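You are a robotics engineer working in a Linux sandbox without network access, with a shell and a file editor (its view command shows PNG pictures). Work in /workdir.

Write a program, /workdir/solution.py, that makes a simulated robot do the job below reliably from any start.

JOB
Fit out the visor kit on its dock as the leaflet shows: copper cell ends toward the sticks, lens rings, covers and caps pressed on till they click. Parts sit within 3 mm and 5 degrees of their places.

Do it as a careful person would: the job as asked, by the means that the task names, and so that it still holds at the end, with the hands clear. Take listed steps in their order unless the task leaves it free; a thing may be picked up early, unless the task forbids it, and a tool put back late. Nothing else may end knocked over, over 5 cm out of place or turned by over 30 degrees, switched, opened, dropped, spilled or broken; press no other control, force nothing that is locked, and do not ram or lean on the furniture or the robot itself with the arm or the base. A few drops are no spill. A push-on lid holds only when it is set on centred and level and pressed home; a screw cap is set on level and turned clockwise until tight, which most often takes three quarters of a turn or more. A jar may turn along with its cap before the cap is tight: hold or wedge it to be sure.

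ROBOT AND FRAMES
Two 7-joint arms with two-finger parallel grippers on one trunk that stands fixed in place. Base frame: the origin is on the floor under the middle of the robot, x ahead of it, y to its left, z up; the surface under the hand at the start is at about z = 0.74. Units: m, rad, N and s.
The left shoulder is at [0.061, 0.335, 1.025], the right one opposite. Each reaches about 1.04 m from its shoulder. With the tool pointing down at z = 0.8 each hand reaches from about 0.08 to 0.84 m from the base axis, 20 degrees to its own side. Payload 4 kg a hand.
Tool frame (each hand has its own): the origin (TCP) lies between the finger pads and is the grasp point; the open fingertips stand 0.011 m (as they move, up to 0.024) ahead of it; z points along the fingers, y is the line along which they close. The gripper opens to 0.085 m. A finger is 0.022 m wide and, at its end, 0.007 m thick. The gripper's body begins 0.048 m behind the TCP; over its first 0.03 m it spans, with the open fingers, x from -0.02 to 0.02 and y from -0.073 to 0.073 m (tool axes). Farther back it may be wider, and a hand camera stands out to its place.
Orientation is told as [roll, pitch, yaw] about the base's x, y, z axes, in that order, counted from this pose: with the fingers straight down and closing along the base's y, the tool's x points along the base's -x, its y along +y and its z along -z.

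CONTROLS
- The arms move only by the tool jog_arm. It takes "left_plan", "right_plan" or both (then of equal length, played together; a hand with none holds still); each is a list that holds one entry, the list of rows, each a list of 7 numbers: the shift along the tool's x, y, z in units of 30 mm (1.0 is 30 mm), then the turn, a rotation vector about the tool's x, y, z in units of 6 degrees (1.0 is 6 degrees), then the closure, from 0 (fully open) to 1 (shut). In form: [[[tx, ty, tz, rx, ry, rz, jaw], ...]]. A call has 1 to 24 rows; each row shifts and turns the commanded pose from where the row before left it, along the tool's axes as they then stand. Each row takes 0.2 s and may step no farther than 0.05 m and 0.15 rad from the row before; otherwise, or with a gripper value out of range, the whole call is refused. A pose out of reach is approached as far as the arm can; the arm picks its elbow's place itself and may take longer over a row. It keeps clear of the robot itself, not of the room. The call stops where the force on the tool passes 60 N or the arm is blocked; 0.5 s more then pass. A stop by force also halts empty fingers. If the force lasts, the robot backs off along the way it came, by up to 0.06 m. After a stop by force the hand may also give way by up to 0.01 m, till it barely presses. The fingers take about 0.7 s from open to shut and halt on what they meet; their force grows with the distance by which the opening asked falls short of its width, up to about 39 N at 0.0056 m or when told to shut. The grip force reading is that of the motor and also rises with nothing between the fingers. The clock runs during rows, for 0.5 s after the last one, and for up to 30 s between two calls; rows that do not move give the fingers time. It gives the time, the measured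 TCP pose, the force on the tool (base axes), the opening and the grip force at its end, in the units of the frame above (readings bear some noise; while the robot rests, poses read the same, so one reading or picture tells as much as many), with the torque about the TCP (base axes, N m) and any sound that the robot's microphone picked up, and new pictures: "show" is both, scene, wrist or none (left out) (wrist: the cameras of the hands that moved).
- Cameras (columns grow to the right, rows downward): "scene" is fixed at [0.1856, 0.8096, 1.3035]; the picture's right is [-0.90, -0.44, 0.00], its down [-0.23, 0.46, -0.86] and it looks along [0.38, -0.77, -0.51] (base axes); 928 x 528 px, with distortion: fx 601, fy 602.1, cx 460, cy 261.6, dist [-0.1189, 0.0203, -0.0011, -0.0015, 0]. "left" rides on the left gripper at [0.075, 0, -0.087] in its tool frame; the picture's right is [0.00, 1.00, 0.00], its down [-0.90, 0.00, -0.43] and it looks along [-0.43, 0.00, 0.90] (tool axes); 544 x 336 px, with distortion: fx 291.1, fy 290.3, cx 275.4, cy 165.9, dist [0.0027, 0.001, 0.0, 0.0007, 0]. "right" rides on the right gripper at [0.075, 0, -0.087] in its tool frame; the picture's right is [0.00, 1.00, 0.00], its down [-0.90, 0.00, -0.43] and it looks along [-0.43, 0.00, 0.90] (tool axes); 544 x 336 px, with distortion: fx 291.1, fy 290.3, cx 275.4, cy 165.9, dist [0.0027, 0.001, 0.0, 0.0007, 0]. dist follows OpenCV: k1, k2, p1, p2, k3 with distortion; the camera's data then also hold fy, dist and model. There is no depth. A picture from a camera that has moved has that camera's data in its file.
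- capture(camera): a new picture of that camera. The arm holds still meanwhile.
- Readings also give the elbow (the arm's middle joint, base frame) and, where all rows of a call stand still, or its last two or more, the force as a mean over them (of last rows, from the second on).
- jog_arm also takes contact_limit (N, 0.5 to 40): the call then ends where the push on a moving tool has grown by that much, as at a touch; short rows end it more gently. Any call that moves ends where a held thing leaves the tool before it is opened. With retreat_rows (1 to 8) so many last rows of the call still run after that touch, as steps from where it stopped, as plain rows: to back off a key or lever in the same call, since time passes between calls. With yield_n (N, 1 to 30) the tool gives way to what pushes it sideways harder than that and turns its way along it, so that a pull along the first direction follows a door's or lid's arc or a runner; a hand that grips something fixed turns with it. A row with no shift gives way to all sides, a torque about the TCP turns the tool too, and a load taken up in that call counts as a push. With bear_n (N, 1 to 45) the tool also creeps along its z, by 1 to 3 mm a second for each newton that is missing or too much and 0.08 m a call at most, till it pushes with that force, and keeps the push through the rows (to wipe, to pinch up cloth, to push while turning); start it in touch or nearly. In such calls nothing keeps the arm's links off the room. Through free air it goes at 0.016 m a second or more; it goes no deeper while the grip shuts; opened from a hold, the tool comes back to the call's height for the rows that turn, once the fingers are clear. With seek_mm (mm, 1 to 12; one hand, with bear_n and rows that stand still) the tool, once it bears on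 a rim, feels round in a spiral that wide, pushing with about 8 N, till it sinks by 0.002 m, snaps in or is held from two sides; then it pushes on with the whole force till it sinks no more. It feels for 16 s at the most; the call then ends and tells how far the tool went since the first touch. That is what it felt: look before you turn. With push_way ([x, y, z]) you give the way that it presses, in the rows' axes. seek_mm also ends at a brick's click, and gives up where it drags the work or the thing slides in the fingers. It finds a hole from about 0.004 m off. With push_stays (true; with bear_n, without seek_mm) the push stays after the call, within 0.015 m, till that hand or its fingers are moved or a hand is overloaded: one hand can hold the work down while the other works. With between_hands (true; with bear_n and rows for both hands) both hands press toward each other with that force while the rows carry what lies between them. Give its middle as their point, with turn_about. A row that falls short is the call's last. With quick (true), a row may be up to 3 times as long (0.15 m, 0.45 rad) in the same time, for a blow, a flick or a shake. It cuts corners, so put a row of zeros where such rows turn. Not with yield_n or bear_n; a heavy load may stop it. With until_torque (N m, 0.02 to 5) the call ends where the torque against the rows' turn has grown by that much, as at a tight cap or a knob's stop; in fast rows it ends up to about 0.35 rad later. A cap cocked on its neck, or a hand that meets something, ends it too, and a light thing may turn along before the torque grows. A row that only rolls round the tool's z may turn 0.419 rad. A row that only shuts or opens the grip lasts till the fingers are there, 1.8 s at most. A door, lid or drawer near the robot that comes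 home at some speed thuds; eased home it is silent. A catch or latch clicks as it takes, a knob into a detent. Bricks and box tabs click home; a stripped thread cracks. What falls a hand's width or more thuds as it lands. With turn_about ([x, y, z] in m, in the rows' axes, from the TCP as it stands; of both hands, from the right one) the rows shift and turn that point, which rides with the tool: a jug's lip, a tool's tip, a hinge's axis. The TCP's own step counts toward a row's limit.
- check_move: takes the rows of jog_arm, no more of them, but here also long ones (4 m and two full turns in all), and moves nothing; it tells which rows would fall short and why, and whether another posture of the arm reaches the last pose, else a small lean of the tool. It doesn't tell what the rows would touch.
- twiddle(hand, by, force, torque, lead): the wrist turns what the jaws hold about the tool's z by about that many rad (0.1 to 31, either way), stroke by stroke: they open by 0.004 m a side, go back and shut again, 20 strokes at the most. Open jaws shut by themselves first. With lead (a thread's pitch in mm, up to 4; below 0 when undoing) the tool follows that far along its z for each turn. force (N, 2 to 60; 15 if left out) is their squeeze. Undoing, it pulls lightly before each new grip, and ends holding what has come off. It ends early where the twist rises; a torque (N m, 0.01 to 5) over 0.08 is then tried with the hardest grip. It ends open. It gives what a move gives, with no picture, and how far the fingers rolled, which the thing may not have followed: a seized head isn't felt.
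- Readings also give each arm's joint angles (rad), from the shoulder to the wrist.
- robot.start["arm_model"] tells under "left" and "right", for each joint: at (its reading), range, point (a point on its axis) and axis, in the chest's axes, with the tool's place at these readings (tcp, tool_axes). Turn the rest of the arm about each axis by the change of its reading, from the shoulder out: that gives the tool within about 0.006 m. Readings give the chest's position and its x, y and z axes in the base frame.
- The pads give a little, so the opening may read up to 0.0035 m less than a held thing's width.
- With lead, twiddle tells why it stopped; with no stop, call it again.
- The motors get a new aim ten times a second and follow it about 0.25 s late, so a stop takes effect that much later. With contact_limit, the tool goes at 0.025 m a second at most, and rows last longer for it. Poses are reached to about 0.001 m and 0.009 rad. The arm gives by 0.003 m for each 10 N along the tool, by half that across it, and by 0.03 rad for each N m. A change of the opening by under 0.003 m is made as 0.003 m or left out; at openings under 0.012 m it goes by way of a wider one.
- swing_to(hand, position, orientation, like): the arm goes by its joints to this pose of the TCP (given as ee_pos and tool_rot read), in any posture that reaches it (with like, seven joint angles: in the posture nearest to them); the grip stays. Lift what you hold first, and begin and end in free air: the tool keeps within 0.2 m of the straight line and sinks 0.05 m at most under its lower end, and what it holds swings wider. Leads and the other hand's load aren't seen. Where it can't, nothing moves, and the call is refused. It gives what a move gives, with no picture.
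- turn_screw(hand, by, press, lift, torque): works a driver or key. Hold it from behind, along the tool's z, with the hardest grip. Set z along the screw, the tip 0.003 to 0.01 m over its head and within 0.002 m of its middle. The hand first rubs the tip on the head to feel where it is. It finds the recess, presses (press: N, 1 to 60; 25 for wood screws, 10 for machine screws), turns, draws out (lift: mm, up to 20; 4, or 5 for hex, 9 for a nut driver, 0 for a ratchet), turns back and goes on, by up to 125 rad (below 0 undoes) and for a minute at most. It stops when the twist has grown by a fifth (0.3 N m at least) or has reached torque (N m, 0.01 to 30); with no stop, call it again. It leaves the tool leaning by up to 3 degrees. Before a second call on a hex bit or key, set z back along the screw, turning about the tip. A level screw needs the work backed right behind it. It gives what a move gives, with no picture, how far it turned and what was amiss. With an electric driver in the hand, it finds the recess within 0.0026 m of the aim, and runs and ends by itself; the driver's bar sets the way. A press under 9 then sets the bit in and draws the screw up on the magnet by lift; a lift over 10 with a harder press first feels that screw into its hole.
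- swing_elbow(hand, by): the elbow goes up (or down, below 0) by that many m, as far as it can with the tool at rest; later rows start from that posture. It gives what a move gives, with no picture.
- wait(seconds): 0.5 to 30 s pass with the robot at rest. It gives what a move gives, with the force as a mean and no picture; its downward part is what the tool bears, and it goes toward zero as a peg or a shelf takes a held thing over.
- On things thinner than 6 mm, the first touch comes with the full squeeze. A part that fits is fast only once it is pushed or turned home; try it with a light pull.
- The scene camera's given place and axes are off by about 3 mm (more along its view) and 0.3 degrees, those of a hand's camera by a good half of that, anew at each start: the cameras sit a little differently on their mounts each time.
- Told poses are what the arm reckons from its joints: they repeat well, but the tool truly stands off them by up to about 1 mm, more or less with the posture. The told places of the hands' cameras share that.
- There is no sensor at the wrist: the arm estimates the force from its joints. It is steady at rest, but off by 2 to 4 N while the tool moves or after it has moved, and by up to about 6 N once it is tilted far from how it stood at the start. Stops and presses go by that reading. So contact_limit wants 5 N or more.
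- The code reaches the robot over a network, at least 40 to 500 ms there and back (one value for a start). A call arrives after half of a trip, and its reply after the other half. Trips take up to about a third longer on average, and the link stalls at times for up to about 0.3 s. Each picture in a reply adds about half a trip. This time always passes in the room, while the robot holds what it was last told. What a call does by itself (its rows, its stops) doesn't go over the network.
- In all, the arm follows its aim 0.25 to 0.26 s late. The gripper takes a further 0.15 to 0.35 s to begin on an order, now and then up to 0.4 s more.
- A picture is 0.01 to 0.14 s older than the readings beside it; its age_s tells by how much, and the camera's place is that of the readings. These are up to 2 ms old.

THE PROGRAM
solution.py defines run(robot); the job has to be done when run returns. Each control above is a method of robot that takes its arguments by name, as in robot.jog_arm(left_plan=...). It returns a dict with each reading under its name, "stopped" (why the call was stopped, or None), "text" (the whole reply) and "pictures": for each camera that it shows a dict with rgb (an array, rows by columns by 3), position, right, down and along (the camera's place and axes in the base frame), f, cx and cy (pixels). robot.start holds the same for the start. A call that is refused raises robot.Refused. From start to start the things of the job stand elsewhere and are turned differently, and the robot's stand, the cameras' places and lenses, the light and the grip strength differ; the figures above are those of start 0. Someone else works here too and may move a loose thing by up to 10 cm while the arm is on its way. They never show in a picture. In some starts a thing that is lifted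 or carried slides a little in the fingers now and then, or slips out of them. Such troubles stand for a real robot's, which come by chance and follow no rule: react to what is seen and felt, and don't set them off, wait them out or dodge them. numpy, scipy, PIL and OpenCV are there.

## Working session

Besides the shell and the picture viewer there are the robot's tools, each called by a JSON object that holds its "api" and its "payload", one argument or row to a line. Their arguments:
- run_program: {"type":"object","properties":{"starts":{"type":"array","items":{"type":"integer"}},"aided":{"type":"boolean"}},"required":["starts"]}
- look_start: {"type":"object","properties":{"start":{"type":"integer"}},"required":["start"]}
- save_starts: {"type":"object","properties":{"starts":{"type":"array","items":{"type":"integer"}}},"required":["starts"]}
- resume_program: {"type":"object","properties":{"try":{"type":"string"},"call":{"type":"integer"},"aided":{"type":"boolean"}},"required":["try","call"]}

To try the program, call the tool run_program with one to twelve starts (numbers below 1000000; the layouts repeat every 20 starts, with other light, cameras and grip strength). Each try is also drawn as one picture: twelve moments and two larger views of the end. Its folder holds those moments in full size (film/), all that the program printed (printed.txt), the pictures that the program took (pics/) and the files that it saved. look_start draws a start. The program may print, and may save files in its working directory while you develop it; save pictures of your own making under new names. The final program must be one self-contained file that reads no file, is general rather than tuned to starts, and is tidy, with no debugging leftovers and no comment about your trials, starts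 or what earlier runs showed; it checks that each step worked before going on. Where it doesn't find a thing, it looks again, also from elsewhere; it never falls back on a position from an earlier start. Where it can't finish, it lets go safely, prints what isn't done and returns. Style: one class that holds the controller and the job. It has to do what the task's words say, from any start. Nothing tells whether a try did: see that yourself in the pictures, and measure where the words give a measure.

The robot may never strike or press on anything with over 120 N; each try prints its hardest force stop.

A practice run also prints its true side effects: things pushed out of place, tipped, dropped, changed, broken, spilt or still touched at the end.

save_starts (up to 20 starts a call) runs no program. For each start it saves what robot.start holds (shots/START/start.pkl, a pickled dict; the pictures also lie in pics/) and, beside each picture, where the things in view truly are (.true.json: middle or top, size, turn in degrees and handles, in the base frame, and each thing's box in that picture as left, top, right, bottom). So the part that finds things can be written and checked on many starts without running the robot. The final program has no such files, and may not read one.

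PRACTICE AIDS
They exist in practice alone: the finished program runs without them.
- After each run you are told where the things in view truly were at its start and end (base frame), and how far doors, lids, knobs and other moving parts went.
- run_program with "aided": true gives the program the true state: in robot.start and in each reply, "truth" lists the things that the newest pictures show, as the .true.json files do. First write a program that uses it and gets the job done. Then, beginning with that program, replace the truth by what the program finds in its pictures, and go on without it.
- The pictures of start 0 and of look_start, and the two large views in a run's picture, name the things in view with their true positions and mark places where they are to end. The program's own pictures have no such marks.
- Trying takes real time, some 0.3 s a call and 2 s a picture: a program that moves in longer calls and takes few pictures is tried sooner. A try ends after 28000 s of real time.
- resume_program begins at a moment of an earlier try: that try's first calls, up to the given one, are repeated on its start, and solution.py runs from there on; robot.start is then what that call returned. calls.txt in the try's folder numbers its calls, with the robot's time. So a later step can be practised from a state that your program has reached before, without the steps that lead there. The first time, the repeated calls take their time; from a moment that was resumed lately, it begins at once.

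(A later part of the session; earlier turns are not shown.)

```bash
cd /workdir && cat build.py && cat src/a_head.py src/b_models.py
```

```text
import sys,glob,re
mode=sys.argv[1]
s=''.join(open(f).read() for f in sorted(glob.glob('/workdir/src/[a-f]_*.py')))
if mode=='final':
    s=''.join(l for l in s.splitlines(True) if '#DEV' not in l)
else:
    if mode=='aided': s+=open('/workdir/src/z_aided.py').read()
    s+=open('/workdir/src/z_debug.py').read()
    for f in sys.argv[2:]: s+=open(f).read()
open('/workdir/solution.py','w').write(s);compile(s,'solution.py','exec');print(len(s.splitlines()),'lines')
"""Fits out the visor kit on its dock.

Every part has a small solid model. The models are found in the hand cameras' pictures, fitted
to the edges seen there, and used to plan grips that touch nothing else.
"""
from collections import Counter
from functools import lru_cache
from itertools import product
from types import SimpleNamespace as Record

import cv2
import numpy as np
from scipy.spatial import ConvexHull
from scipy.spatial.transform import Rotation

MM = 0.001
UP = np.array([0.0, 0.0, 1.0])
TABLE_TOP = 0.74
LEAFLET_WIDTH, LEAFLET_LEAN = 0.42, 0.47
WIDE_OPEN = 0.0853
HANDS = {"left": 1, "right": -1}
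OTHER_HAND = {"left": "right", "right": "left"}
SHOULDERS = {hand: np.array([0.06, 0.33 * side, 1.025]) for hand, side in HANDS.items()}
WRIST_TO_TOOL = 0.3095
ELBOW_RADIUS = 0.065
JOINT_LOWS = np.array([-2, -0.1, -1, 0.25, -1.9, 0.3, -2.75])
JOINT_HIGHS = np.array([2, 2, 1, 2.38, 1.9, 1.92, 2.75])
POINTING_DOWN = np.diag([-1.0, 1.0, -1.0])

# A model is a list of upright prisms, in mm from the middle of the thing's foot: (role, colour,
# x, y, half width, half length, corner radius, bottom, top, chamfer below, chamfer above).
SOLID, POCKET, MARK, PAINT = 1, -1, 0, 2
BAYS = ((0, 22, 89.3, 47.1), (0, -53, 36, 11), (-130, 0, 21.2, 66.2), (130, 0, 21.2, 66.2))
PRISMS = {
    "board": [(SOLID, "wood", 0, 0, 370, 150, 0, 0, 9, 0, 0),
              *[(SOLID, "wood", x + side, y, half, 3, 0, 9, top, 0, 0) for x in (-325, 325) for y in (-1.6, -37.6)
                for side, half, top in ((0, 11, 13.9), (-9.25, 1.75, 20.5), (9.25, 1.75, 20.5))]],
    "dock": [(SOLID, "dark", 0, 0, 164.8, 78, 0, 0, 23, 1.3, 0),
             *[(POCKET, "dark", *bay, 0, 13, 23, 0, 0) for bay in BAYS],
             *[(MARK, "gold", x + d, y, 1.9, 1.9, 1.9, 13.8, 13.8, 0, 0) for x, y, _, _ in BAYS for d in (-6, 6)]],
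    "visor": [(SOLID, "white", 0, 0, 88.1, 46.1, 22.5, 0, 54.3, 7, 0),
              (POCKET, "grey", 0, 0, 84.3, 42.4, 18.6, 45, 54.3, 0, 0),
              *[(SOLID, "dark", x, 2, 23.8, 23.8, 23.8, 46.4, 47, 0, 0) for x in (-32, 32)],
              *[(SOLID, "dark", x, 2, 20, 20, 20, 47, 56, 0, 0) for x in (-32, 32)],
              (PAINT, "orange", 0, -27, 7, 7, 7, 45, 45, 0, 0)],
    "pad": [(SOLID, "foam", 0, 0, 88, 46, 22.6, 8, 25.5, 0, 3.6),
            (SOLID, "foam", 0, 0, 83.3, 41.8, 17.2, 0, 8, 0, 0),
            (POCKET, "foam", 0, 0, 73.1, 31.2, 7.2, 0, 25.5, 0, 2.5),
            (MARK, "orange", 0, -38.4, 15, 7.4, 0, 25.2, 25.2, 0, 0),
            (PAINT, "orange", 0, -45, 14, 1, 0, 12, 24, 0, 0)],
    "wand": [(SOLID, "white", 0, 0, 19.85, 64.8, 8.1, 0, 20.1, 3.8, 0.3),
             (SOLID, "dark", 0, -28, 10.6, 28.8, 4, 21, 25.6, 0, 2),
             (POCKET, "dark", 0, -28, 8.7, 26.7, 0, 7.5, 25.6, 0, 0),
             (MARK, "dark", 0, 42, 8.8, 8.8, 8.8, 20.9, 20.9, 0, 0),
             *[(MARK, "dark", x, 18, 3.8, 3.8, 3.8, 20.9, 20.9, 0, 0) for x in (-8, 8)],
             (SOLID, "steel", 0, 42, 2.9, 2.9, 2.9, 22, 30.5, 0, 0)],
    "cell": [(SOLID, "green", 0, 0, 6.8, 6.8, 6.8, 0, 32.7, 0, 0),
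             (SOLID, "orange", 0, 0, 6.9, 6.9, 6.9, 32.7, 48.6, 0, 0)],
    "cover": [(SOLID, "grey", 0, 0, 13.9, 32, 5.2, 0, 11.9, 0, 1.2),
              (MARK, "grey", 0, 0, 12.8, 30.9, 4.1, 11.8, 11.8, 0, 0),
              (MARK, "grey", 0, 0, 13.9, 32, 5.2, 10.7, 10.7, 0, 0),
              (POCKET, "grey", 0, 0, 11.4, 29.5, 2.7, 0, 9.5, 0, 0)],
    "cap": [(SOLID, "teal", 0, 0, 9.25, 9.25, 9.25, 0, 13.5, 0.7, 1.45),
            (MARK, "teal", 0, 0, 7.8, 7.8, 7.8, 13.5, 13.5, 0, 0),
            (POCKET, "teal", 0, 0, 3.2, 3.2, 3.2, 0, 10, 0, 0)],
    "ring": [(SOLID, "tint", 0, 0, 24.4, 24.4, 24.4, 0, 13.5, 0, 0.9),
             (POCKET, "glass", 0, 0, 17.3, 17.3, 17.3, 10.5, 13.5, 0, 0),
             (POCKET, "glass", 0, 0, 20.4, 20.4, 20.4, 0, 10.5, 0, 0)],
    "pack": [(SOLID, "yellow", 0, 0, 34.9, 10, 4.2, 0, 48.5, 3, 1.5),
             *[(MARK, "dot", x, 0, 1.3, 1.3, 1.3, 48.7, 48.7, 0, 0) for x in (-12, -4, 4, 12)]],
    "jaws": [(SOLID, "dark", 0, 18.6, 10.9, 30, 5.1, *z, 0.01, 0.01) for z in ((42.62, 49.27), (-49.27, -42.62))],
    "slab": [(SOLID, "grey", 0, 0, 2000, 2000, 0, -500, 0, 0, 0)],
    "leaflet": [(SOLID, "grey", 0, 71, 215, 80, 0, -5, 305, 0, 0)],
    "hand": [(SOLID, "dark", 20, 0, 90, 75, 40, -20, 450, 0, 0)],
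}
ROUND = ("cell", "cap", "ring")

# How a colour shows, as the logarithms of red over green, blue over green and brightness over
# the picture's white: (middle, leeway).
COLOURS = {
    "blue": ((-0.47, 0.55, -0.45), (0.42, 0.22, 0.9)), "red": ((0.75, 0, -0.6), (0.4, 0.25, 0.9)),
    "teal": ((-1.05, 0.07, -0.5), (0.45, 0.22, 0.9)), "green": ((-0.68, -0.28, -0.6), (0.32, 0.2, 0.9)),
    "orange": ((0.32, -0.72, -0.4), (0.22, 0.4, 0.9)), "yellow": ((0.06, -0.83, -0.2), (0.18, 0.33, 0.9)),
    "wood": ((0.03, -0.17, -0.2), (0.16, 0.13, 0.6)), "white": ((-0.11, 0.06, 0.15), (0.2, 0.17, 0.45)),
    "grey": ((-0.18, 0.12, -0.5), (0.2, 0.17, 0.42)), "dark": ((-0.18, 0.15, -1.25), (0.28, 0.22, 0.6)),
    "foam": ((-0.16, 0.13, -0.95), (0.28, 0.22, 0.6)),
}

# How far a fit may shift (m) and turn (rad) a thing along the base's axes.
LOOSE = (0.005, 0.005, 0.005, 0.1, 0.1, 0.1)
LEVEL = (0.005, 0.005, 0.0003, 0.003, 0.003, 0.15)
SEATED = (0.002, 0.002, 0.001, 0.01, 0.01, 0.02)
FLUSH = (0.001, 0.001, 0.00002, 0.0001, 0.0001, 0.02)

# The same along the tool's axes, for a part that sits as it was gripped and for one that has slid.
GRIPPED = (0.002, 0.0003, 0.0006, 0.01, 0.02, 0.02)
SLID = (0.0005, 0.0003, 0.004, 0.02, 0.1, 0.03)

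# How things may lie, as turns in degrees: the ways to expect, and those left by a fall.
FLAT, OVER, ON_SIDE, ON_END = (0, 0, 0), (180, 0, 0), (-90, 0, 0), (0, 90, 0)
USUAL = {"cell": [ON_SIDE], "cap": [FLAT, ON_SIDE, OVER], "pack": [FLAT, ON_SIDE, ON_END]}
FALLEN = {"cell": [FLAT, OVER], "ring": [OVER, ON_SIDE], "cover": [OVER, ON_END], "pad": [OVER],
          "wand": [ON_END, (0, -90, 0), OVER, ON_SIDE, (90, 0, 0)]}
LEANING = [tuple(np.multiply(axis, angle)) for angle in (25, -25, 52, -52, 128, -128, 155, -155)
           for axis in ((1, 0, 0), (0, 1, 0))]
ATTITUDES = [FLAT, OVER, ON_SIDE, ON_END, (90, 0, 0), (0, -90, 0), *LEANING]

# By how many degrees a part may be tipped and set down; it falls the rest of the way by itself.
TIPPING = {"pack": (90, 82), "pad": (112, 105), "other": (90, 82, 72, 62, 53)}

# By how many degrees a part that can only be gripped by its top and foot is leant, to topple onto its foot.
TOPPLING = 36

# Dark spots that tell a part's ends apart: their places in mm, and which way their face looks.
SPOTS = {"cap": ([(0, 0, 0)], -1), "pack": ([(x, 0, 48.5) for x in (-12, -4, 4, 12)], 1)}

# The least score of a match that is worth a closer look, that counts as a find, and that needs no further search.
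FAINT, FOUND, SURE = 0.2, 0.3, 0.55

# What a match of a wand's plain white back or side is worth: it has few edges to miss.
PLAIN_SIDE = 0.7

# How many moves and retries one step of the leaflet may take.
ATTEMPTS = 16

# Detours of a hand: by what share it is drawn toward its shoulder, and turned toward pointing straight down.
DETOURS = [(0, 0), (0.15, 0), (0.3, 0), (0, 0.7), (0.2, 0.7)]

# Rounds of pictures over the table: (lean of the tool, the camera's x, its y for the left hand and the right).
SWEEPS = [(0.4, (0.52, 0.72), (0.1, 0.36), (-0.09, -0.31)),
          (0.3, (0.44, 0.64), (0.2, 0.46), (0.0, -0.24)),
          (0.55, (0.58, 0.76), (0.0, 0.28), (-0.17, -0.34))]

# Where a part is gripped as it normally lies, in mm: (x, y, height of the fingertips,
# direction of closing in degrees, width, how much that grip is disliked).
GRIPS = {
    "visor": [(x, 2, 48.3, 0, 40, 0) for x in (-32, 32)],
    "pad": [(0, -38.5, 12, 90, 15, 0), (0, 38.5, 12, 90, 15, 0), (80.5, 0, 11, 0, 15, 0.6), (-80.5, 0, 11, 0, 15, 0.6)],
    "wand": [(0, y, 12, 0, 40, abs(y) / 100) for y in (-10, -25, -38, -50)] + [(0, -14, 21, 0, 21, 4)],
    "cell": [(0, y, 4.2, 0, 14, abs(y) / 25) for y in (0, -7, 7, -14, 14)]
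            + [(x, 0, 2, 90, 49, 1.5 + abs(x) / 5) for x in (0, -6, 6)],
    "cover": [(0, y, 2.5, 0, 28, abs(y) / 25) for y in (0, -7, 7, -14, 14)] + [(0, 0, 2.5, 90, 64, 1)],
    "cap": [(side * np.sin(np.radians(angle)), -side * np.cos(np.radians(angle)), 3, angle, 19, abs(side) / 4)
            for angle in range(0, 180, 15) for side in (0, -4, 4)],
    "ring": [(0, 0, 3, angle, 49, 0) for angle in range(0, 180, 15)],
    "pack": [(x, 0, z, 90, 20, abs(x) / 30 + (z - 30) / 20) for x in (0, -12, 12) for z in (30, 37)]
            + [(0, 0, 28, 0, 70, 0.4)],
}

# The leaflet's steps: (part, the kind of thing that takes it, the seats on that in mm,
# how deep it goes in, whether it clicks).
STEPS = [
    ("visor", "dock", [(0, 22, 13.5)], 10, False),
    ("blue ring", "visor", [(-32, 2, 49.2)], 8, True),
    ("red ring", "visor", [(32, 2, 49.2)], 8, True),
    ("pad", "visor", [(0, 0, 46.3)], 10, False),
    ("wand", "dock", [(-130, 0, 13.5), (130, 0, 13.5)], 10, False),
    ("cell", "wand", [(0, -28, 19.4)], 12, False),
    ("cover", "wand", [(0, -28, 20.2)], 6, True),
    ("cap", "wand", [(0, 42, 23.4)], 7, True),
    ("pack", "dock", [(0, -53, 13.5)], 10, False),
]
```

```bash
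cd /workdir && cat src/c_geo.py
```

```text
# Geometry


def altered(record, **changes):
    return Record(**{**vars(record), **changes})


def unit(v):
    return v / np.maximum(np.linalg.norm(v, axis=-1, keepdims=True), 1e-12)


def turn(vector):
    return Rotation.from_rotvec(vector).as_matrix()


def turn_vector(matrix):
    return Rotation.from_matrix(matrix[:3, :3]).as_rotvec()


def frame(position=(0, 0, 0), axes=np.eye(3)):
    pose = np.eye(4)
    pose[:3, :3], pose[:3, 3] = axes[:3, :3], position
    return pose


def inverse(pose):
    return frame(-pose[:3, 3] @ pose[:3, :3], pose.T)


def carry(pose, points):
    return points @ pose[:3, :3].T + pose[:3, 3]


# Solid models


def outline(half_x, half_y, radius, spacing):
    """Evenly spaced points of a rounded rectangle, and their outward normals."""
    angles = np.radians(np.repeat(np.arange(4) * 90, 16) + np.tile(np.linspace(0, 90, 16), 4))
    normals = np.c_[np.cos(angles), np.sin(angles)]
    corners = np.repeat([(1, 1), (-1, 1), (-1, -1), (1, -1)], 16, axis=0)
    points = corners * (half_x - radius, half_y - radius) + radius * normals
    path = np.c_[points, normals][[*range(64), 0]]
    length = np.r_[0, np.cumsum(np.linalg.norm(np.diff(path[:, :2], axis=0), axis=1) + 1e-12)]
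    count = 4 * max(2, round(length[-1] / spacing / 4))
    at = (np.arange(count) + 0.5) * length[-1] / count
    even = np.stack([np.interp(at, length, column) for column in path.T], axis=1)
    return even[:, :2], unit(even[:, 2:]), points, angles


def side_distances(prisms, points):
    """Signed distance of points to each prism's outline, seen from above."""
    x, y, half_x, half_y, radius = prisms.T[1:6]
    dx = np.abs(points[..., :1] - x) - half_x + radius
    dy = np.abs(points[..., 1:2] - y) - half_y + radius
    return np.hypot(np.maximum(dx, 0), np.maximum(dy, 0)) + np.minimum(np.maximum(dx, dy), 0) - radius


def prism_distances(prisms, points):
    """Signed distance of points to each prism."""
    low, high, foot, head = prisms.T[6:]
    side = side_distances(prisms, points)
    under, over = low - points[..., 2:], points[..., 2:] - high
    end = np.maximum(under, over)
    box = np.hypot(np.maximum(side, 0), np.maximum(end, 0)) + np.minimum(np.maximum(side, end), 0)
    return np.maximum(box, (side + np.maximum(under + foot, over + head)) * 0.707)


def model_distance(model, points):
    """Signed distance of points, given in the model's frame, to its surface."""
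    each = prism_distances(model.body, points)
    distance = each[..., 0]
    for k in range(1, len(model.body)):
        solid = model.body[k, 0] == SOLID
        distance = np.minimum(distance, each[..., k]) if solid else np.maximum(distance, -each[..., k])
    return distance


def prism_edges(prism, spacing):
    """Points on a prism's edges, as rows of place, tangent, the two faces' normals, and sharp or not."""
    role, x, y, half_x, half_y, radius, low, high, foot, head = prism
    loops = [(head, high, 90, 45), (0, high - head, 45, 0)] if head else [(0, high, 90, 0)]
    if role != MARK:
        loops += [(0, low + foot, 0, -45), (foot, low, -45, -90)] if foot else [(0, low, 0, -90 * role)]
    for inset, z, *slopes in loops:
        grow = -inset * role
        flat, out, _, _ = outline(half_x + grow, half_y + grow, max(radius + grow, 0), spacing)
        ones = np.ones((len(flat), 1))
        faces = [np.c_[out * role * np.cos(s), ones * np.sin(s)] for s in np.radians(slopes)]
        sharp = abs(slopes[0] - slopes[1]) == 90
        yield np.c_[flat + (x, y), ones * z, -out[:, 1], out[:, 0], ones * 0, *faces, ones * sharp]
    if role == SOLID:
        _, _, flat, angles = outline(half_x, half_y, radius, spacing)
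        ones = np.ones((len(flat), 1))
        limits = angles[::16].repeat(16)
        turned = [np.clip(angles + d, limits, limits + np.pi / 2) for d in np.radians([-3, 3])]
        faces = [np.c_[np.cos(a), np.sin(a), ones * 0] for a in turned]
        for z in np.arange(low + foot + spacing / 2, high - head, spacing):
            yield np.c_[flat + (x, y), ones * z, ones * UP, *faces, ones * 0]


def build_model(rows):
    prisms = np.array([(row[0], *(np.array(row[2:]) * MM)) for row in rows])
    body = prisms[np.isin(prisms[:, 0], (SOLID, POCKET))]
    low, high = body[:, 6].min(), body[:, 7].max()
    pockets = body[:, 0] == POCKET
    body[pockets, 6] -= 5 * MM * (body[pockets, 6] <= low)
    body[pockets, 7] += 5 * MM * (body[pockets, 7] >= prisms[0, 7] - 0.5 * MM)
    body[pockets, 8:] = 0
    spacing = np.clip(prisms[0, 3:5].sum() / 22, 1.5 * MM, 5 * MM)
    spacing = max(spacing, prisms[0, 3] / 40)
    edges = np.vstack([loop for prism in prisms if prism[0] != PAINT for loop in prism_edges(prism, spacing)])
    model = Record(prisms=prisms, body=body, colours=[row[1] for row in rows], middle=UP * (low + high) / 2,
                   edges=edges, half=np.r_[np.max(np.abs(body[:, 1:3]) + body[:, 3:5], axis=0), (high - low) / 2])
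    model.members = [(model, np.eye(4))]
    volumes = ~pockets * body[:, 3] * body[:, 4] * (body[:, 7] - body[:, 6])
    model.core = UP * np.average(body[:, 6:8].mean(axis=1), weights=volumes)
    return model


MODELS = {kind: build_model(rows) for kind, rows in PRISMS.items()}


def moved_edges(edges, pose):
    ways = edges[:, 3:12].reshape(-1, 3) @ pose[:3, :3].T
    return np.c_[carry(pose, edges[:, :3]), ways.reshape(-1, 9), edges[:, 12]]


def joined(things):
    """One model of several things that move as one, in the first one's frame."""
    members = [(thing.model, inverse(things[0].pose) @ thing.pose) for thing in things]
    edges = np.vstack([moved_edges(model.edges, place) for model, place in members])
    return Record(members=members, edges=edges, middle=things[0].model.middle)


def squeezed(model, way, width):
    """The outer edges of a soft round part that is squeezed to a width along one of its own directions."""
    edges = model.edges[np.hypot(*model.edges[:, :2].T) > model.half[0] / 2]
    edges[:, :3] -= np.outer(edges[:, :3] @ way, way) * max(1 - width / (2 * model.half[0]), 0)
    return Record(members=[], edges=edges, middle=model.middle)


def distance_to(things, points, within=0.03):
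    """Each point's distance to the nearest of the things, capped."""
    nearest = np.full(len(points), within)
    for thing in things:
        local = carry(inverse(thing.pose), points)
        near = (np.abs(local - thing.model.middle) < thing.model.half + within).all(axis=1)
        if near.any():
            nearest[near] = np.minimum(nearest[near], model_distance(thing.model, local[near]))
    return nearest


# The hand and the arm


def fingertip(opening):
    """How far the fingertips stand ahead of the TCP."""
    return np.sqrt(0.0575 ** 2 - (opening / 2 - 0.0057) ** 2) - 0.0327


def finger_boxes(opening):
    """Both fingers as boxes in the tool frame, (low corner, high corner) each; the pads come first."""
    y, tip = opening / 2, fingertip(opening)
    return np.array([((-x, min(y * side, (y + out) * side), tip - top), (x, max(y * side, (y + out) * side), tip - end))
                     for x, out, top, end in ((0.011, 0.0066, 0.0375, 0), (0.0075, 0.013, 0.045, 0.007),
                                              (0.0135, 0.022, 0.045, 0.034), (0.0135, 0.032, 0.07, 0.041))
                     for side in (1, -1)])


def wire_box(low, high, spacing):
    axes = [np.linspace(a, b, int(np.ceil((b - a) / spacing)) + 1) for a, b in zip(low, high)]
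    points = np.stack(np.meshgrid(*axes), axis=-1).reshape(-1, 3)
    return points[((points == low) | (points == high)).sum(axis=1) >= 2]


@lru_cache(maxsize=None)
def hand_points(opening):
    """Points on the hand in the tool frame, and the room that each should be left."""
    boxes = finger_boxes(opening)
    rim = outline(0.011, 0.01875, 0.005, 0.004)[0] + (0, fingertip(opening) - 0.01875)
    pads = [np.insert(rim, 1, y, axis=1) for y in boxes[:2, :, 1].ravel()]
    links = [wire_box(*box, 0.006) for box in boxes[2:]]
    body = [wire_box(low, high, 0.012) for low, high in np.array([
        ((-20, -68, -100), (20, 68, -52)), ((58, -25, -122), (107, 25, -77)),
        ((-56, -38, -135), (58, 38, -75)), ((-45, -45, -300), (45, 45, -135))]) * MM]
    points = np.vstack(pads + links + body)
    return points, np.interp(points[:, 2], (-0.075, -0.04), (6 * MM, 0))


def facing_out(lean):
    """The tool's axes with its camera on the far side and its fingers leaning away from the robot."""
    return turn([0, -lean, 0]) @ turn(UP * np.pi) @ POINTING_DOWN


def wrist_of(tool):
    return tool[:3, 3] - WRIST_TO_TOOL * tool[:3, 2]


def arm_angles(hand, tool, slack=0.0):
    """The joint angles that give a tool pose with the elbow up; None if the arm would be strained or cramped.

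    Cramped is also a wrist that could come out straight, and flip over, as the elbow wanders."""
    side, upper, lower = HANDS[hand], 0.4208, 0.3144
    x, y, z = arm = wrist_of(tool) - SHOULDERS[hand]
    bend = np.arccos(np.clip((arm @ arm - upper ** 2 - lower ** 2) / (2 * upper * lower), -1, 1))
    splay = np.arctan2(lower * np.sin(bend), upper + lower * np.cos(bend))
    heading, lean = np.arctan2(y, x), np.arctan2(np.hypot(x, y), z) - splay
    ch, sh, cf, sf = np.cos(heading), np.sin(heading), np.cos(lean + bend), np.sin(lean + bend)
    wrist = np.array([[ch * cf, sh * cf, -sf], [-sh, ch, 0], [ch * sf, sh * sf, cf]]) @ tool[:3, :3] * (-1, -1, 1)
    angles = np.array([-side * heading, lean, 0, bend, side * np.arctan2(wrist[1, 2], wrist[0, 2]),
                       np.arccos(np.clip(wrist[2, 2], -1, 1)), side * np.arctan2(wrist[2, 1], -wrist[2, 0])])
    least_kink = np.arccos(np.clip(arm @ tool[:3, 2] / np.sqrt(arm @ arm), -1, 1)) - (bend - splay)
    room = min(*(angles - JOINT_LOWS), *(JOINT_HIGHS - angles), least_kink - 0.26,
               4 * (np.hypot(*wrist_of(tool)[:2]) - 0.3))
    return angles if room > -slack else None


def between(start, end, twist=None, stride=0.04):
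    """Poses on the straight way from start to end, each within one row of the one before.

    twist tells roughly how far, and so which way round, the tool is to roll."""
    change = start[:3, :3].T @ end[:3, :3]
    swing = unit(np.cross(UP, change[:, 2])) * np.arccos(np.clip(change[2, 2], -1, 1))
    roll = turn_vector(turn(-swing) @ change)[2]
    if twist is not None:
        roll += 2 * np.pi * round((twist - roll) / (2 * np.pi))
    shift = end[:3, 3] - start[:3, 3]
    count = int(max(np.linalg.norm(shift) / stride, np.hypot(roll, np.linalg.norm(swing)) / 0.135)) + 1
    return [frame(start[:3, 3] + t * shift, start[:3, :3] @ turn(swing * t) @ turn(UP * roll * t))
            for t in np.arange(1, count + 1) / count]


def shifted(pose, shift):
    return frame(pose[:3, 3] + shift, pose)


def tilt_of(axis):
    return np.arccos(np.clip(axis[2], -1, 1))


def righted(tool, share):
    """The tool pose turned by that share of the way to pointing straight down."""
    return frame(tool[:3, 3], turn(unit(np.cross(UP, tool[:3, 2])) * tilt_of(-tool[:3, 2]) * share) @ tool[:3, :3])


def way_out(tool):
    """The upward direction in which fingers leave a part without brushing it."""
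    return unit(UP - tool[:3, 1] * tool[2, 1])


def is_near(pose, other):
    change = inverse(pose) @ other
    return np.linalg.norm(change[:3, 3]) < 0.03 and np.linalg.norm(turn_vector(change)) < 0.6


# Fitting models to pictures


def project(view, points):
    """Pixel places of points of the base frame."""
    local = (points - view.pose[:3, 3]) @ view.pose[:3, :3]
    x, y = np.moveaxis(local[..., :2] / np.maximum(local[..., 2:], 0.01), -1, 0)
    k1, k2, p1, p2 = view.dist[:4]
    r2 = x * x + y * y
    radial = 1 + k1 * np.minimum(r2, 2) + k2 * np.minimum(r2, 2) ** 2
    return np.stack([x * radial + 2 * p1 * x * y + p2 * (r2 + 2 * x * x),
                     y * radial + p1 * (r2 + 2 * y * y) + 2 * p2 * x * y], axis=-1) * view.focal + view.centre


def sample(image, pixels):
    grid = pixels.astype(np.float32)
    return cv2.remap(image, grid[..., 0], grid[..., 1], cv2.INTER_LINEAR, borderMode=cv2.BORDER_REPLICATE)


def in_sight(view, points, things, margin=1.2 * MM):
    """Which points are in the picture, and hidden neither by the fingers nor by the things."""
    pixels = project(view, points)
    seen = ((pixels > 4) & (pixels < np.array(view.image.shape[1::-1]) - 5)).all(axis=-1)
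    eye = view.pose[:3, 3]
    if view.fingers is not None:
        to_tool = inverse(view.tool)
        start = carry(to_tool, eye)
        rays = (carry(to_tool, points) - start)[:, None, None]
        hits = (view.fingers + np.array([[-margin], [margin]]) - start) / np.where(rays == 0, 1e-9, rays)
        enter, leave = hits.min(axis=2).max(axis=2), hits.max(axis=2).min(axis=2)
        seen &= ~((enter < leave) & (enter < 1)).any(axis=1)
    steps = np.geomspace(2 * MM, 0.13, 20)[:, None]
    rays = points[seen, None] + unit(eye - points[seen])[:, None] * steps
    seen[seen] = distance_to(things, rays.reshape(-1, 3), 0.0).reshape(-1, len(steps)).min(axis=1) > -0.25 * MM
    return seen


def visible_edges(view, model, pose, things=()):
    """The model's edge points that should show in the view."""
    edges = model.edges
    to_eye = carry(inverse(pose), view.pose[:3, 3]) - edges[:, :3]
    first, second = ((edges[:, k:k + 3] * to_eye).sum(axis=1) > 0 for k in (6, 9))
    edges = edges[(first != second) | (first & (edges[:, 12] > 0))]
    own = [Record(model=member, pose=pose @ place) for member, place in model.members]
    return edges[in_sight(view, carry(pose, edges[:, :3]), [*own, *things, *view.load])]


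def find_edges(view, points, tangents, reach):
    """Looks across each projected edge: its pixel normal, the offset of the edge seen, its strength."""
    pixels = project(view, points)
    along = unit(project(view, points + 0.2 * MM * tangents) - pixels)
    across = along[:, ::-1] * (1, -1)
    offsets = np.arange(-2 * np.ceil(reach) - 3, 2 * np.ceil(reach) + 4) / 2
    line = pixels[:, None] + offsets[:, None] * across[:, None]
    profile = sum(sample(view.image, line + k * along[:, None]) for k in (-1.2, 0, 1.2)) / 3
    slope = np.linalg.norm(profile[:, 2:] - profile[:, :-2], axis=-1)
    before, here, after = slope[:, :-2], slope[:, 1:-1], slope[:, 2:]
    merit = np.sqrt(here) * ((here >= before) & (here > after)) * np.exp(-(offsets[2:-2] / reach) ** 2)
    best = np.arange(len(points)), merit.argmax(axis=1)
    shift = (after[best] - before[best]) / np.maximum(2 * here[best] - before[best] - after[best], 1e-6) / 4
    strength = np.clip(here[best] / (4 * view.noise + 0.03 * profile.mean(axis=(1, 2))) - 0.5, 0, 1) * (merit[best] > 0)
    return across, offsets[2:-2][best[1]] + np.clip(shift, -0.25, 0.25), strength


def edge_rows(view, pose, edges, reach, pivot):
    """How each edge's pixel offset answers to a shift and a turn about the pivot, the offsets, their weights."""
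    points = carry(pose, edges[:, :3])
    across, offset, strength = find_edges(view, points, edges[:, 3:6] @ pose[:3, :3].T, reach)
    moved = project(view, points[:, None] + 0.1 * MM * np.eye(3)) - project(view, points)[:, None]
    by_shift = np.einsum("nkj,nj->nk", moved, across) / (0.1 * MM)
    return np.c_[by_shift, np.cross(points - pivot, by_shift)], offset, strength


def fit_pose(model, pose, views, spread, reaches=(6, 4, 3, 2, 1.5, 1.5), things=(), prior=None):
    """Moves the model onto the edges seen. spread: how far it may shift and turn along the base axes.

    Returns the pose and the share of its edges that were found, each direction counting alike."""
    prior = pose if prior is None else prior
    stiffness = np.diag(1 / np.array(spread, float) ** 2)
    for count, reach in enumerate(reaches):
        if count % 2 == 0:
            shown = [(view, visible_edges(view, model, pose, things)) for view in views]
        pivot = carry(pose, model.middle)
        rows = [edge_rows(view, pose, edges, reach, pivot) for view, edges in shown if len(edges)]
        if not rows:
            return pose, 0.0
        jacobian, offset, strength = (np.concatenate(column) for column in zip(*rows))
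        back = np.r_[carry(prior, model.middle) - pivot, turn_vector(prior[:3, :3] @ pose[:3, :3].T)]
        step = np.zeros(6)
        for scale in (reach, reach / 2, reach / 3):
            weight = strength / (1 + ((offset - jacobian @ step) / scale) ** 2) ** 2 / max(scale, 1) ** 2
            step = np.linalg.solve(jacobian.T * weight @ jacobian + stiffness,
                                   jacobian.T @ (weight * offset) + stiffness @ back)
        pose = frame(pivot + step[:3], turn(step[3:])) @ frame(-pivot) @ pose
    found = strength * (np.abs(offset - jacobian @ step) < 0.9)
    ways = np.concatenate([np.abs(edges[:, 3:6]).argmax(axis=1) for _, edges in shown])
    shares = [found[ways == way].mean() for way in range(3) if np.mean(ways == way) > 0.12]
    return pose, np.prod(shares) ** (1 / len(shares))


def best_fit(fits):
    """The one of several pairs of pose and score that scores highest."""
    return max(fits, key=lambda fit: fit[1])


CAMERA_IN_TOOL = frame((0.075, 0, -0.0872), turn([0, -0.44472, 0]) @ turn([0, 0, np.pi / 2]))


def make_view(picture, opening=None, mount=CAMERA_IN_TOOL):
    """A picture with its camera; a hand's camera also with the tool's pose and the fingers."""
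    raw = picture["rgb"].astype(np.float32)
    image = cv2.GaussianBlur(raw, (0, 0), 0.7)
    axes = Rotation.from_matrix(np.array([picture[k] for k in ("right", "down", "along")]).T).as_matrix()
    tool = frame(picture["position"], axes) @ inverse(CAMERA_IN_TOOL)
    red, green, blue = np.log(image + 4).transpose(2, 0, 1)
    light = np.log(image.mean(axis=2) + 4)
    return Record(image=image, pose=tool @ mount, tool=tool, load=[],
                  shades=np.dstack([red - green, blue - green, light - np.float32(np.percentile(light, 85))]),
                  noise=0.6 * np.median(np.linalg.norm(np.diff(image, axis=1), axis=-1)),
                  focal=np.array([picture["f"], picture.get("fy", picture["f"])]),
                  centre=np.array([picture["cx"], picture["cy"]]), dist=picture.get("dist", np.zeros(5)),
                  fingers=None if opening is None else finger_boxes(opening))
```

```bash
cd /workdir && cat src/d_parts.py src/e_find.py
```

```text
# Parts, grips and seats


def new_thing(name, pose=None):
    kind = name.split()[-1]
    return Record(name=name, kind=kind, model=MODELS[kind], pose=pose, seat=None, local=None,
                  handled=False, troubles=0, rejections=0)


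def own_up(kind):
    """The part's own axis that points up once it is fitted."""
    return np.array([0.0, -1.0, 0.0]) if kind == "cell" else UP


def middle_of(thing, pose=None):
    return carry(thing.pose if pose is None else pose, thing.model.middle)


def spun(thing, pose, vector):
    """A pose turned about the thing's middle."""
    middle = middle_of(thing, pose)
    return frame(middle, turn(vector)) @ frame(-middle) @ pose


def turned_over(thing, pose):
    """The poses in which the thing's bulk takes up the same room, half a turn about each of its axes."""
    return [pose @ frame(thing.model.core, turn(axis * np.pi)) @ frame(-thing.model.core) for axis in np.eye(3)]


def lies_to_roll(part, pose):
    return part.kind in ROUND and abs(pose[2, 2]) < 0.707


def unrolled(part, pose):
    """A round part on its side, rolled about its axis till its y points down."""
    if not lies_to_roll(part, pose):
        return pose
    across = unit(np.cross(pose[:3, 2], UP))
    return frame(pose[:3, 3], np.c_[across, np.cross(pose[:3, 2], across), pose[:3, 2]])


def resting_frame(part, pose):
    """The frame under the part's middle whose z is its axis nearest to the vertical; the pad only ever lies flat."""
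    k = 2 if part.kind == "pad" else np.abs(pose[2, :3]).argmax()
    up = np.eye(3)[k] * np.sign(pose[2, k])
    across = np.eye(3)[int(k == 0)]
    axes = np.c_[across, np.cross(up, across), up]
    return pose @ frame(part.model.middle - up * part.model.half[k], axes)


def is_upright(part):
    return resting_frame(part, part.pose)[:3, 2] @ part.pose[:3, :3] @ own_up(part.kind) > 0.5


def levelled(part, pose, floor):
    """The pose turned till the part stands level, and set on a floor of that height."""
    up = resting_frame(part, pose)[:3, 2]
    pose = spun(part, pose, unit(np.cross(up, UP)) * tilt_of(up))
    return shifted(pose, UP * (floor - resting_frame(part, pose)[2, 3]))


def fallen_grips(part, rest):
    """Where a part that isn't upright is gripped, in the form of GRIPS; rest is its resting frame."""
    if part.kind == "pad":
        yield from ((x, y, floor, *grip) for x, y, _, *grip in GRIPS["pad"] for floor in (4, 7))
    points = carry(inverse(rest), part.model.edges[:, :3]) / MM
    is_round, rolls = part.kind in ROUND, lies_to_roll(part, part.pose)
    floor = max(2, points[:, 2].max() / 2 - 8 if rolls else points[:, 2].max() - 18)
    lifts = (0, 2.5, 6, 9) if part.kind == "wand" else (0, 2.5)
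    for angle in range(0, 180, 15 if is_round and not rolls else 90):
        across, along = turn(UP * np.radians(angle)).T[:2]
        by_top_and_foot = abs(own_up(part.kind) @ rest[:3, :3] @ across) > 0.5
        length = np.ptp(points @ along)
        for aside in (0, -0.2, 0.2) if length > 60 else (0,):
            pinched = points[(np.abs(points @ along - aside * length) < 11) & (points[:, 2] > floor)] @ across
            if len(pinched) and 5 < np.ptp(pinched) < 75 and not (by_top_and_foot and is_round):
                x, y, _ = along * aside * length + across * (pinched.min() + pinched.max()) / 2
                dislike = 0.7 - np.ptp(pinched) / 100 + 2 * abs(aside) + 2 * by_top_and_foot
                yield from ((x, y, floor + lift, angle, np.ptp(pinched), dislike + lift / 4) for lift in lifts)


def grips_on(part):
    """Ways to hold the part as it lies: (dislike, the tool's pose in the part's frame, width)."""
    rest = inverse(part.pose) @ resting_frame(part, part.pose)
    sites = GRIPS[part.kind] if is_upright(part) else fallen_grips(part, rest)
    is_level = part.pose[2, :3] @ own_up(part.kind) > 0.9
    pitches = (0, 10, 20, 30, 40) if is_level else (0, 10, 20, 28, 34, 41, 49, 56)
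    for (x, y, floor, angle, width, dislike), flip, pitch in product(sites, (0, 180), {*pitches, *-np.array(pitches)}):
        lean = np.radians(pitch)
        axes = turn(UP * np.radians(angle + 90 + flip)) @ POINTING_DOWN @ turn([0, lean, 0])
        pinch = np.array([x, y, floor + 8 * abs(np.sin(lean)) + 6 * np.cos(lean) + 5]) * MM
        yield dislike, rest @ frame(pinch - axes[:, 2] * (fingertip(width * MM) - 0.011), axes), width * MM


def seated_poses(kind, place):
    """The poses, in its host's frame, that a part may take at a seat."""
    if kind == "cell":
        return [frame(np.array(place) * MM, turn([-np.pi / 2, 0, 0])) @ frame(-MODELS[kind].middle)]
    step = 15 if kind in ROUND else 180 if kind in ("cover", "pack") else 360
    return [frame(np.array(place) * MM, turn(UP * np.radians(angle))) for angle in range(0, 360, step)]


def nearest_seated(part):
    """Of the poses that the part's seat allows, the one nearest to how it lies there."""
    return min(part.seat.poses, key=lambda pose: np.abs(pose - part.local).sum())


def seat_error(part, pose, seat):
    """How far a pose is from a seat: the shift in the host's frame, and the angle."""
    local = inverse(seat.host.pose) @ pose
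    shift = middle_of(part, local) - middle_of(part, seat.poses[0])
    if part.kind in ROUND:
        return shift, np.arccos(np.clip(local[:3, 2] @ seat.poses[0][:3, 2], -1, 1))
    return shift, min(np.linalg.norm(turn_vector(inverse(goal) @ local)) for goal in seat.poses)


def needs_pressing(seat):
    return seat.clicks or seat.name == "cell"


def lies_in(part, pose, seat):
    """Whether a part at that pose lies in the seat, so that at most a press is still needed."""
    shift, angle = seat_error(part, pose, seat)
    height, lean = (seat.depth, 10) if needs_pressing(seat) else (3 * MM, 5)
    return np.hypot(*shift[:2]) < 3 * MM and abs(shift[2]) < height and angle < np.radians(lean)


# Searching pictures


@lru_cache(maxsize=None)
def top_view(name, attitude):
    """A thing as it shows from above in an attitude: its points with their colours, and its outline."""
    model, axes = new_thing(name).model, turn(np.radians(attitude))
    half = np.abs(axes) @ model.half
    step = max(1.5 * MM, half[:2].max() / 36)
    x, y = (np.arange(-np.ceil(h / step) - 1, np.ceil(h / step) + 2) * step for h in half[:2])
    grid = np.stack(np.meshgrid(x, y, np.linspace(half[2], -half[2], 60), indexing="ij"), axis=-1)
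    inside = model_distance(model, grid @ axes + model.middle) < 0
    covered = inside.any(axis=-1)
    tops = np.take_along_axis(grid, inside.argmax(axis=-1)[..., None, None], axis=2)[:, :, 0]
    touched = prism_distances(model.prisms, tops[covered] @ axes + model.middle) < 1.2 * MM
    labels = np.array([name.split()[0] if colour == "tint" else colour for colour in model.colours])
    colours = labels[len(labels) - 1 - touched[:, ::-1].argmax(axis=1)]
    blurred = cv2.GaussianBlur(covered.astype(np.float32), (0, 0), 1, borderType=cv2.BORDER_CONSTANT)
    rim = covered & (cv2.erode(covered.astype(np.uint8), None) == 0)
    outward = unit(-np.stack(np.gradient(blurred), axis=-1)[rim])
    tops[..., 2] += half[2]
    height = np.median(tops[covered, 2])
    levels = height + 0.025 * np.unique(np.fix((tops[covered, 2] - height) / 0.025))
    return Record(lying=frame(UP * half[2], axes) @ frame(-model.middle), size=half[:2].max(), width=half[:2].min(),
                  points=tops[covered], colours=colours, levels=levels, outward=outward,
                  rim=tops[rim] + np.insert(outward, 2, 0, axis=1) * step / 2)


def likeness(shades, colour):
    middle, leeway = np.array(COLOURS[colour], np.float32)
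    return 1 / (1 + (((shades - middle) / leeway) ** 2).sum(axis=-1) ** 2)


def floor_height(things, points, ceiling=np.inf):
    """The height of the highest level surface under each point and under the ceiling there."""
    height, ceiling = np.full(points.shape[:-1], TABLE_TOP), np.broadcast_to(ceiling, points.shape[:-1])
    for thing in (thing for thing in things if thing.pose[2, 2] > 0.9):
        local = (points[..., :2] - thing.pose[:2, 3]) @ thing.pose[:2, :2]
        near = (np.abs(local) < thing.model.half[:2]).all(axis=-1)
        top = np.full(near.sum(), -1.0)
        for prism, inside in zip(thing.model.body, side_distances(thing.model.body, local[near]).T < 0):
            top[inside & (prism[7] >= top)] = prism[7] if prism[0] == SOLID else prism[6] if prism[6] > 0 else -1
        top += local[near] @ thing.pose[2, :2] + thing.pose[2, 3]
        height[near] = np.maximum(height[near], top * (top < ceiling[near]))
    return height


def open_pixels(view, covers):
    """A mask of the picture without its border, the fingers, their load and the covering things."""
    def without(blocks):
        mask = np.ones(view.image.shape[:2], np.float32)
        for points in blocks:
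            cv2.fillConvexPoly(mask, cv2.convexHull(project(view, points).astype(np.int32)), 0)
        return mask

    fingers = [carry(view.tool, np.array(list(product(*box.T)))) for box in view.fingers]
    load, covering = ([carry(each.pose, each.model.edges[:, :3]) for each in things] for things in (view.load, covers))
    return cv2.erode(without(fingers + load), np.ones((11, 11)), borderValue=0) * without(covering)


def evidence(views, points, colours, covers=()):
    """Maps over a grid of points: the contrast in four directions, then each colour's likeness."""
    total, weights = np.zeros((4 + len(colours), *points.shape[:2]), np.float32), np.full(points.shape[:2], 1e-3)
    for view in views:
        pixels = project(view, points)
        weight = sample(open_pixels(view, covers), pixels) * unit(view.pose[:3, 3] - points)[..., 2].clip(0) ** 4
        rows, columns = np.nonzero(weight)
        if not len(rows):
            continue
        window = np.s_[rows.min():rows.max() + 1, columns.min():columns.max() + 1]
        shades = sample(view.shades, pixels[window])
        maps = [np.linalg.norm(np.roll(shades, way, (0, 1)) - np.roll(shades, np.negative(way), (0, 1)), axis=-1)
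                for way in ((1, 0), (1, 1), (0, 1), (-1, 1))]
        maps = [np.minimum(contrast / 0.3, 1) for contrast in maps] + [likeness(shades, colour) for colour in colours]
        total[:, *window] += weight[window] * maps
        weights[window] += weight[window]
    return (total / weights).astype(np.float32)


def spaced(rows, count):
    return rows[np.random.default_rng(0).permutation(len(rows))[:count]]


def telling_colours(look):
    """The colours that cover enough of a top view to be seen, with their points and weights."""
    shares = {colour: np.mean(look.colours == colour) for colour in COLOURS}
    weights = {colour: share ** 0.5 for colour, share in shares.items() if share > 0.01}
    total = sum(weights.values())
    return [(colour, look.points[look.colours == colour], weight / total) for colour, weight in weights.items()]


def disc(radius):
    return cv2.getStructuringElement(cv2.MORPH_ELLIPSE, (2 * int(radius) + 1,) * 2)


def table_grid(step):
    axes = np.meshgrid(np.arange(0.2, 1.05, step), np.arange(-0.72, 0.72, step), TABLE_TOP, indexing="ij")
    return np.stack(axes, axis=-1)[:, :, 0]


def likely_boards(views):
    """Poses in which the board's outline has much wood just inside it and little just outside."""
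    step = 4 * MM
    grid, size = table_grid(step), 2 * MODELS["board"].half[:2] / step
    wood = evidence(views, grid + UP * 9 * MM, ["wood"])[4] ** 2
    peaks = []
    for angle in np.arange(-12, 12, 0.6):
        kernel = np.zeros((231, 231), np.float32)
        for grow, value in ((6, -1), (0, 1), (-8, 0.1)):
            corners = cv2.boxPoints(((115, 115), tuple(size - 1 + grow), -angle))
            cv2.fillConvexPoly(kernel, np.rint(corners * 16).astype(int), value, shift=4)
        contrast = cv2.filter2D(wood, -1, kernel, borderType=cv2.BORDER_CONSTANT)
        place = grid.reshape(-1, 3)[contrast.argmax()]
        peaks.append((contrast.max(), frame(place, turn(UP * np.radians(angle - 90)))))
    return [pose for _, pose in sorted(peaks, key=lambda peak: -peak[0])[:10]]


def find_leaflet(board, views):
    """The pose behind the board in which the leaflet's outline has warm paper inside it and cooler table outside."""
    half, heights = LEAFLET_WIDTH / 2, np.linspace(0.008, 0.1, 16)
    rims = np.array([[(side * (half + out), 0, z) for side in (1, -1) for z in heights]
                     + [(x, 0, -out) for x in np.linspace(-0.9, 0.9, 16) * half] for out in (-3 * MM, 3 * MM)])
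    places = product(np.arange(-70, 71, 2) * MM, np.arange(166, 192, 3) * MM, np.radians(np.arange(-6, 7)))
    poses = [board.pose @ frame((x, y, 0), turn(UP * yaw) @ turn([-LEAFLET_LEAN, 0, 0])) for x, y, yaw in places]
    inner, outer = np.stack([carry(pose, rims) for pose in poses], axis=1)
    contrast = np.zeros(len(poses))
    for view in views:
        warmth, shown = view.shades[..., 0] - view.shades[..., 1], open_pixels(view, [])
        inside, outside = project(view, inner), project(view, outer)
        warmer = np.clip(sample(warmth, inside) - sample(warmth, outside), -0.1, 0.1)
        contrast += (warmer * sample(shown, inside)).sum(axis=1)
    return poses[contrast.argmax()]


def likely_poses(name, attitude, views, supports, covers, allowed, count):
    """The best matches of a top view on the supports, at points for which allowed holds: (score, pose) each."""
    look = top_view(name, attitude)
    step = np.clip(look.size / 14, 2 * MM, 5 * MM)
    border = int(1.5 * look.size / step) + 2
    grid = table_grid(step)
    grid[..., 2] = floor_height(supports, grid)
    if attitude not in LEANING and len(supports) > 1:
        grid[..., 2] = cv2.dilate(grid[..., 2], disc(min(0.8 * look.width, 0.016) / step))
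    is_allowed = allowed(grid)
    if attitude in LEANING:
        grid[..., 2] = cv2.erode(grid[..., 2], disc(max(look.size - 0.02, 0) / step))
    floor, patches = np.dstack([grid[..., :2], cv2.blur(grid[..., 2], (5, 5))]), telling_colours(look)
    maps = [evidence(views, floor + UP * level, [colour for colour, _, _ in patches], covers) for level in look.levels]
    maps = np.pad(maps, ((0, 0), (0, 0), (border, border), (border, border)))
    promising = cv2.blur(maps[:, 4:].max(axis=(0, 1)), (border, border))[border:-border, border:-border] > 0.02
    rows, columns = np.nonzero(promising & is_allowed)
    if not len(rows):
        return []
    top, left = rows.min(), columns.min()
    grid, is_allowed = (each[top:rows.max() + 1, left:columns.max() + 1] for each in (grid, is_allowed))

    def mean_at(layers, points):
        levels = np.abs(points[:, 2:] - look.levels).argmin(axis=1)
        cells = np.rint(points[:, :2] / step).astype(int) + border + (top, left)
        return sum(maps[level, layer, i:i + grid.shape[0], j:j + grid.shape[1]]
                   for level, layer, (i, j) in zip(levels, layers, cells)) / len(cells)

    is_disc = new_thing(name).kind in ROUND and attitude in (FLAT, OVER)
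    samples = 30 + int(look.size / step)
    outward, rim = spaced(look.outward, samples), spaced(look.rim, samples)
    best, yaws = np.zeros(grid.shape[:2]), np.zeros(grid.shape[:2])
    for yaw in [0] if is_disc else np.arange(0, 2 * np.pi, min(1.3 * step / look.size, 0.3)):
        spin = turn(UP * yaw).T
        ways = np.rint((np.arctan2(outward[:, 1], outward[:, 0]) + yaw) / (np.pi / 4)).astype(int) % 4
        colour = sum(weight * mean_at([4 + k] * samples, spaced(points, samples // 2) @ spin)
                     for k, (_, points, weight) in enumerate(patches))
        score = colour * (0.2 + 0.8 * mean_at(ways, rim @ spin))
        yaws[score > best] = yaw
        best = np.maximum(best, score)
    best *= is_allowed
    peaks = []
    for _ in range(count):
        cell = np.unravel_index(best.argmax(), best.shape)
        peaks.append((best[cell], frame(grid[cell], turn(UP * yaws[cell])) @ look.lying))
        best[np.linalg.norm(grid - grid[cell], axis=-1) < 0.7 * look.size] = 0
    return peaks


def colour_match(thing, pose, views, others):
    """How well the pictures show the thing's colours where the pose puts them."""
    pose = unrolled(thing, pose)
    attitude = max(ATTITUDES, key=lambda way: turn(np.radians(way))[2] @ pose[2, :3])
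    look = top_view(thing.name, attitude)
    total = weights = 0.0
    for colour, points, weight in telling_colours(look):
        points = carry(pose @ inverse(look.lying), spaced(points, 40))
        shown = [(view, points[in_sight(view, points + UP * MM, others)]) for view in views]
        found = [likeness(sample(view.shades, project(view, seen)[None])[0], colour)
                 for view, seen in shown if len(seen)]
        if sum(map(len, found)) > 4:
            total, weights = total + weight * np.log(np.concatenate(found).mean() + 0.01), weights + weight
    return np.exp(total / weights) if weights else 0.0


def spot_evidence(part, pose, views):
    """How clearly the part's dark spots show where the pose puts them; below zero if they are missing."""
    places, way = SPOTS[part.kind]
    spots = np.array(places) * MM
    total = 0.0
    for view in views:
        middles, *sides = (carry(pose, spots + (0, y * MM, 0)) for y in (0, -5.5, 5.5))
        facing = way * pose[:3, 2] @ unit(view.pose[:3, 3] - middles[0])
        if facing > 0.3 and in_sight(view, middles, []).all():
            wobble = np.array(list(product((-1, 0, 1), repeat=2)))[:, None] * 1.2
            light = [sample(view.shades, project(view, points) + wobble)[..., 2] for points in (middles, *sides)]
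            depth = (np.minimum(light[1], light[2]).mean(axis=0) - light[0]).mean(axis=1).max()
            total += facing * np.clip(depth - 0.12, -0.12, 0.12)
    return total


def right_way_round(part, pose, views):
    """The pose, or the pose turned end over end if the part's spots speak for that."""
    if part.kind not in SPOTS:
        return pose
    flipped = unrolled(part, spun(part, pose, pose[:3, 0] * np.pi))
    return flipped if spot_evidence(part, flipped, views) > spot_evidence(part, pose, views) + 0.02 else pose


def settle(part, pose, floor, nudge):
    """The pose in which the part rests at that place, with its weight nudged aside; floor gives heights."""
    free = np.outer(pose[:2, 2], pose[:2, 2]) if lies_to_roll(part, pose) else np.eye(2)
    for _ in range(3):
        middle, points = middle_of(part, pose), carry(pose, part.model.edges[:, :3])
        faces = ConvexHull(np.c_[points[:, :2] - middle[:2], floor(points) - points[:, 2]]).equations
        faces = faces[faces[:, 2] >= min(0.6, faces[:, 2].max())]
        planes = -faces[:, (0, 1, 3)] / faces[:, 2:3]
        plane = planes[(planes @ (*free @ nudge, 1)).argmin()]
        along_x, along_y = free @ plane[:2]
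        pose = shifted(spun(part, pose, [along_y, -along_x, 0]), UP * plane[2])
    return unrolled(part, pose)
```

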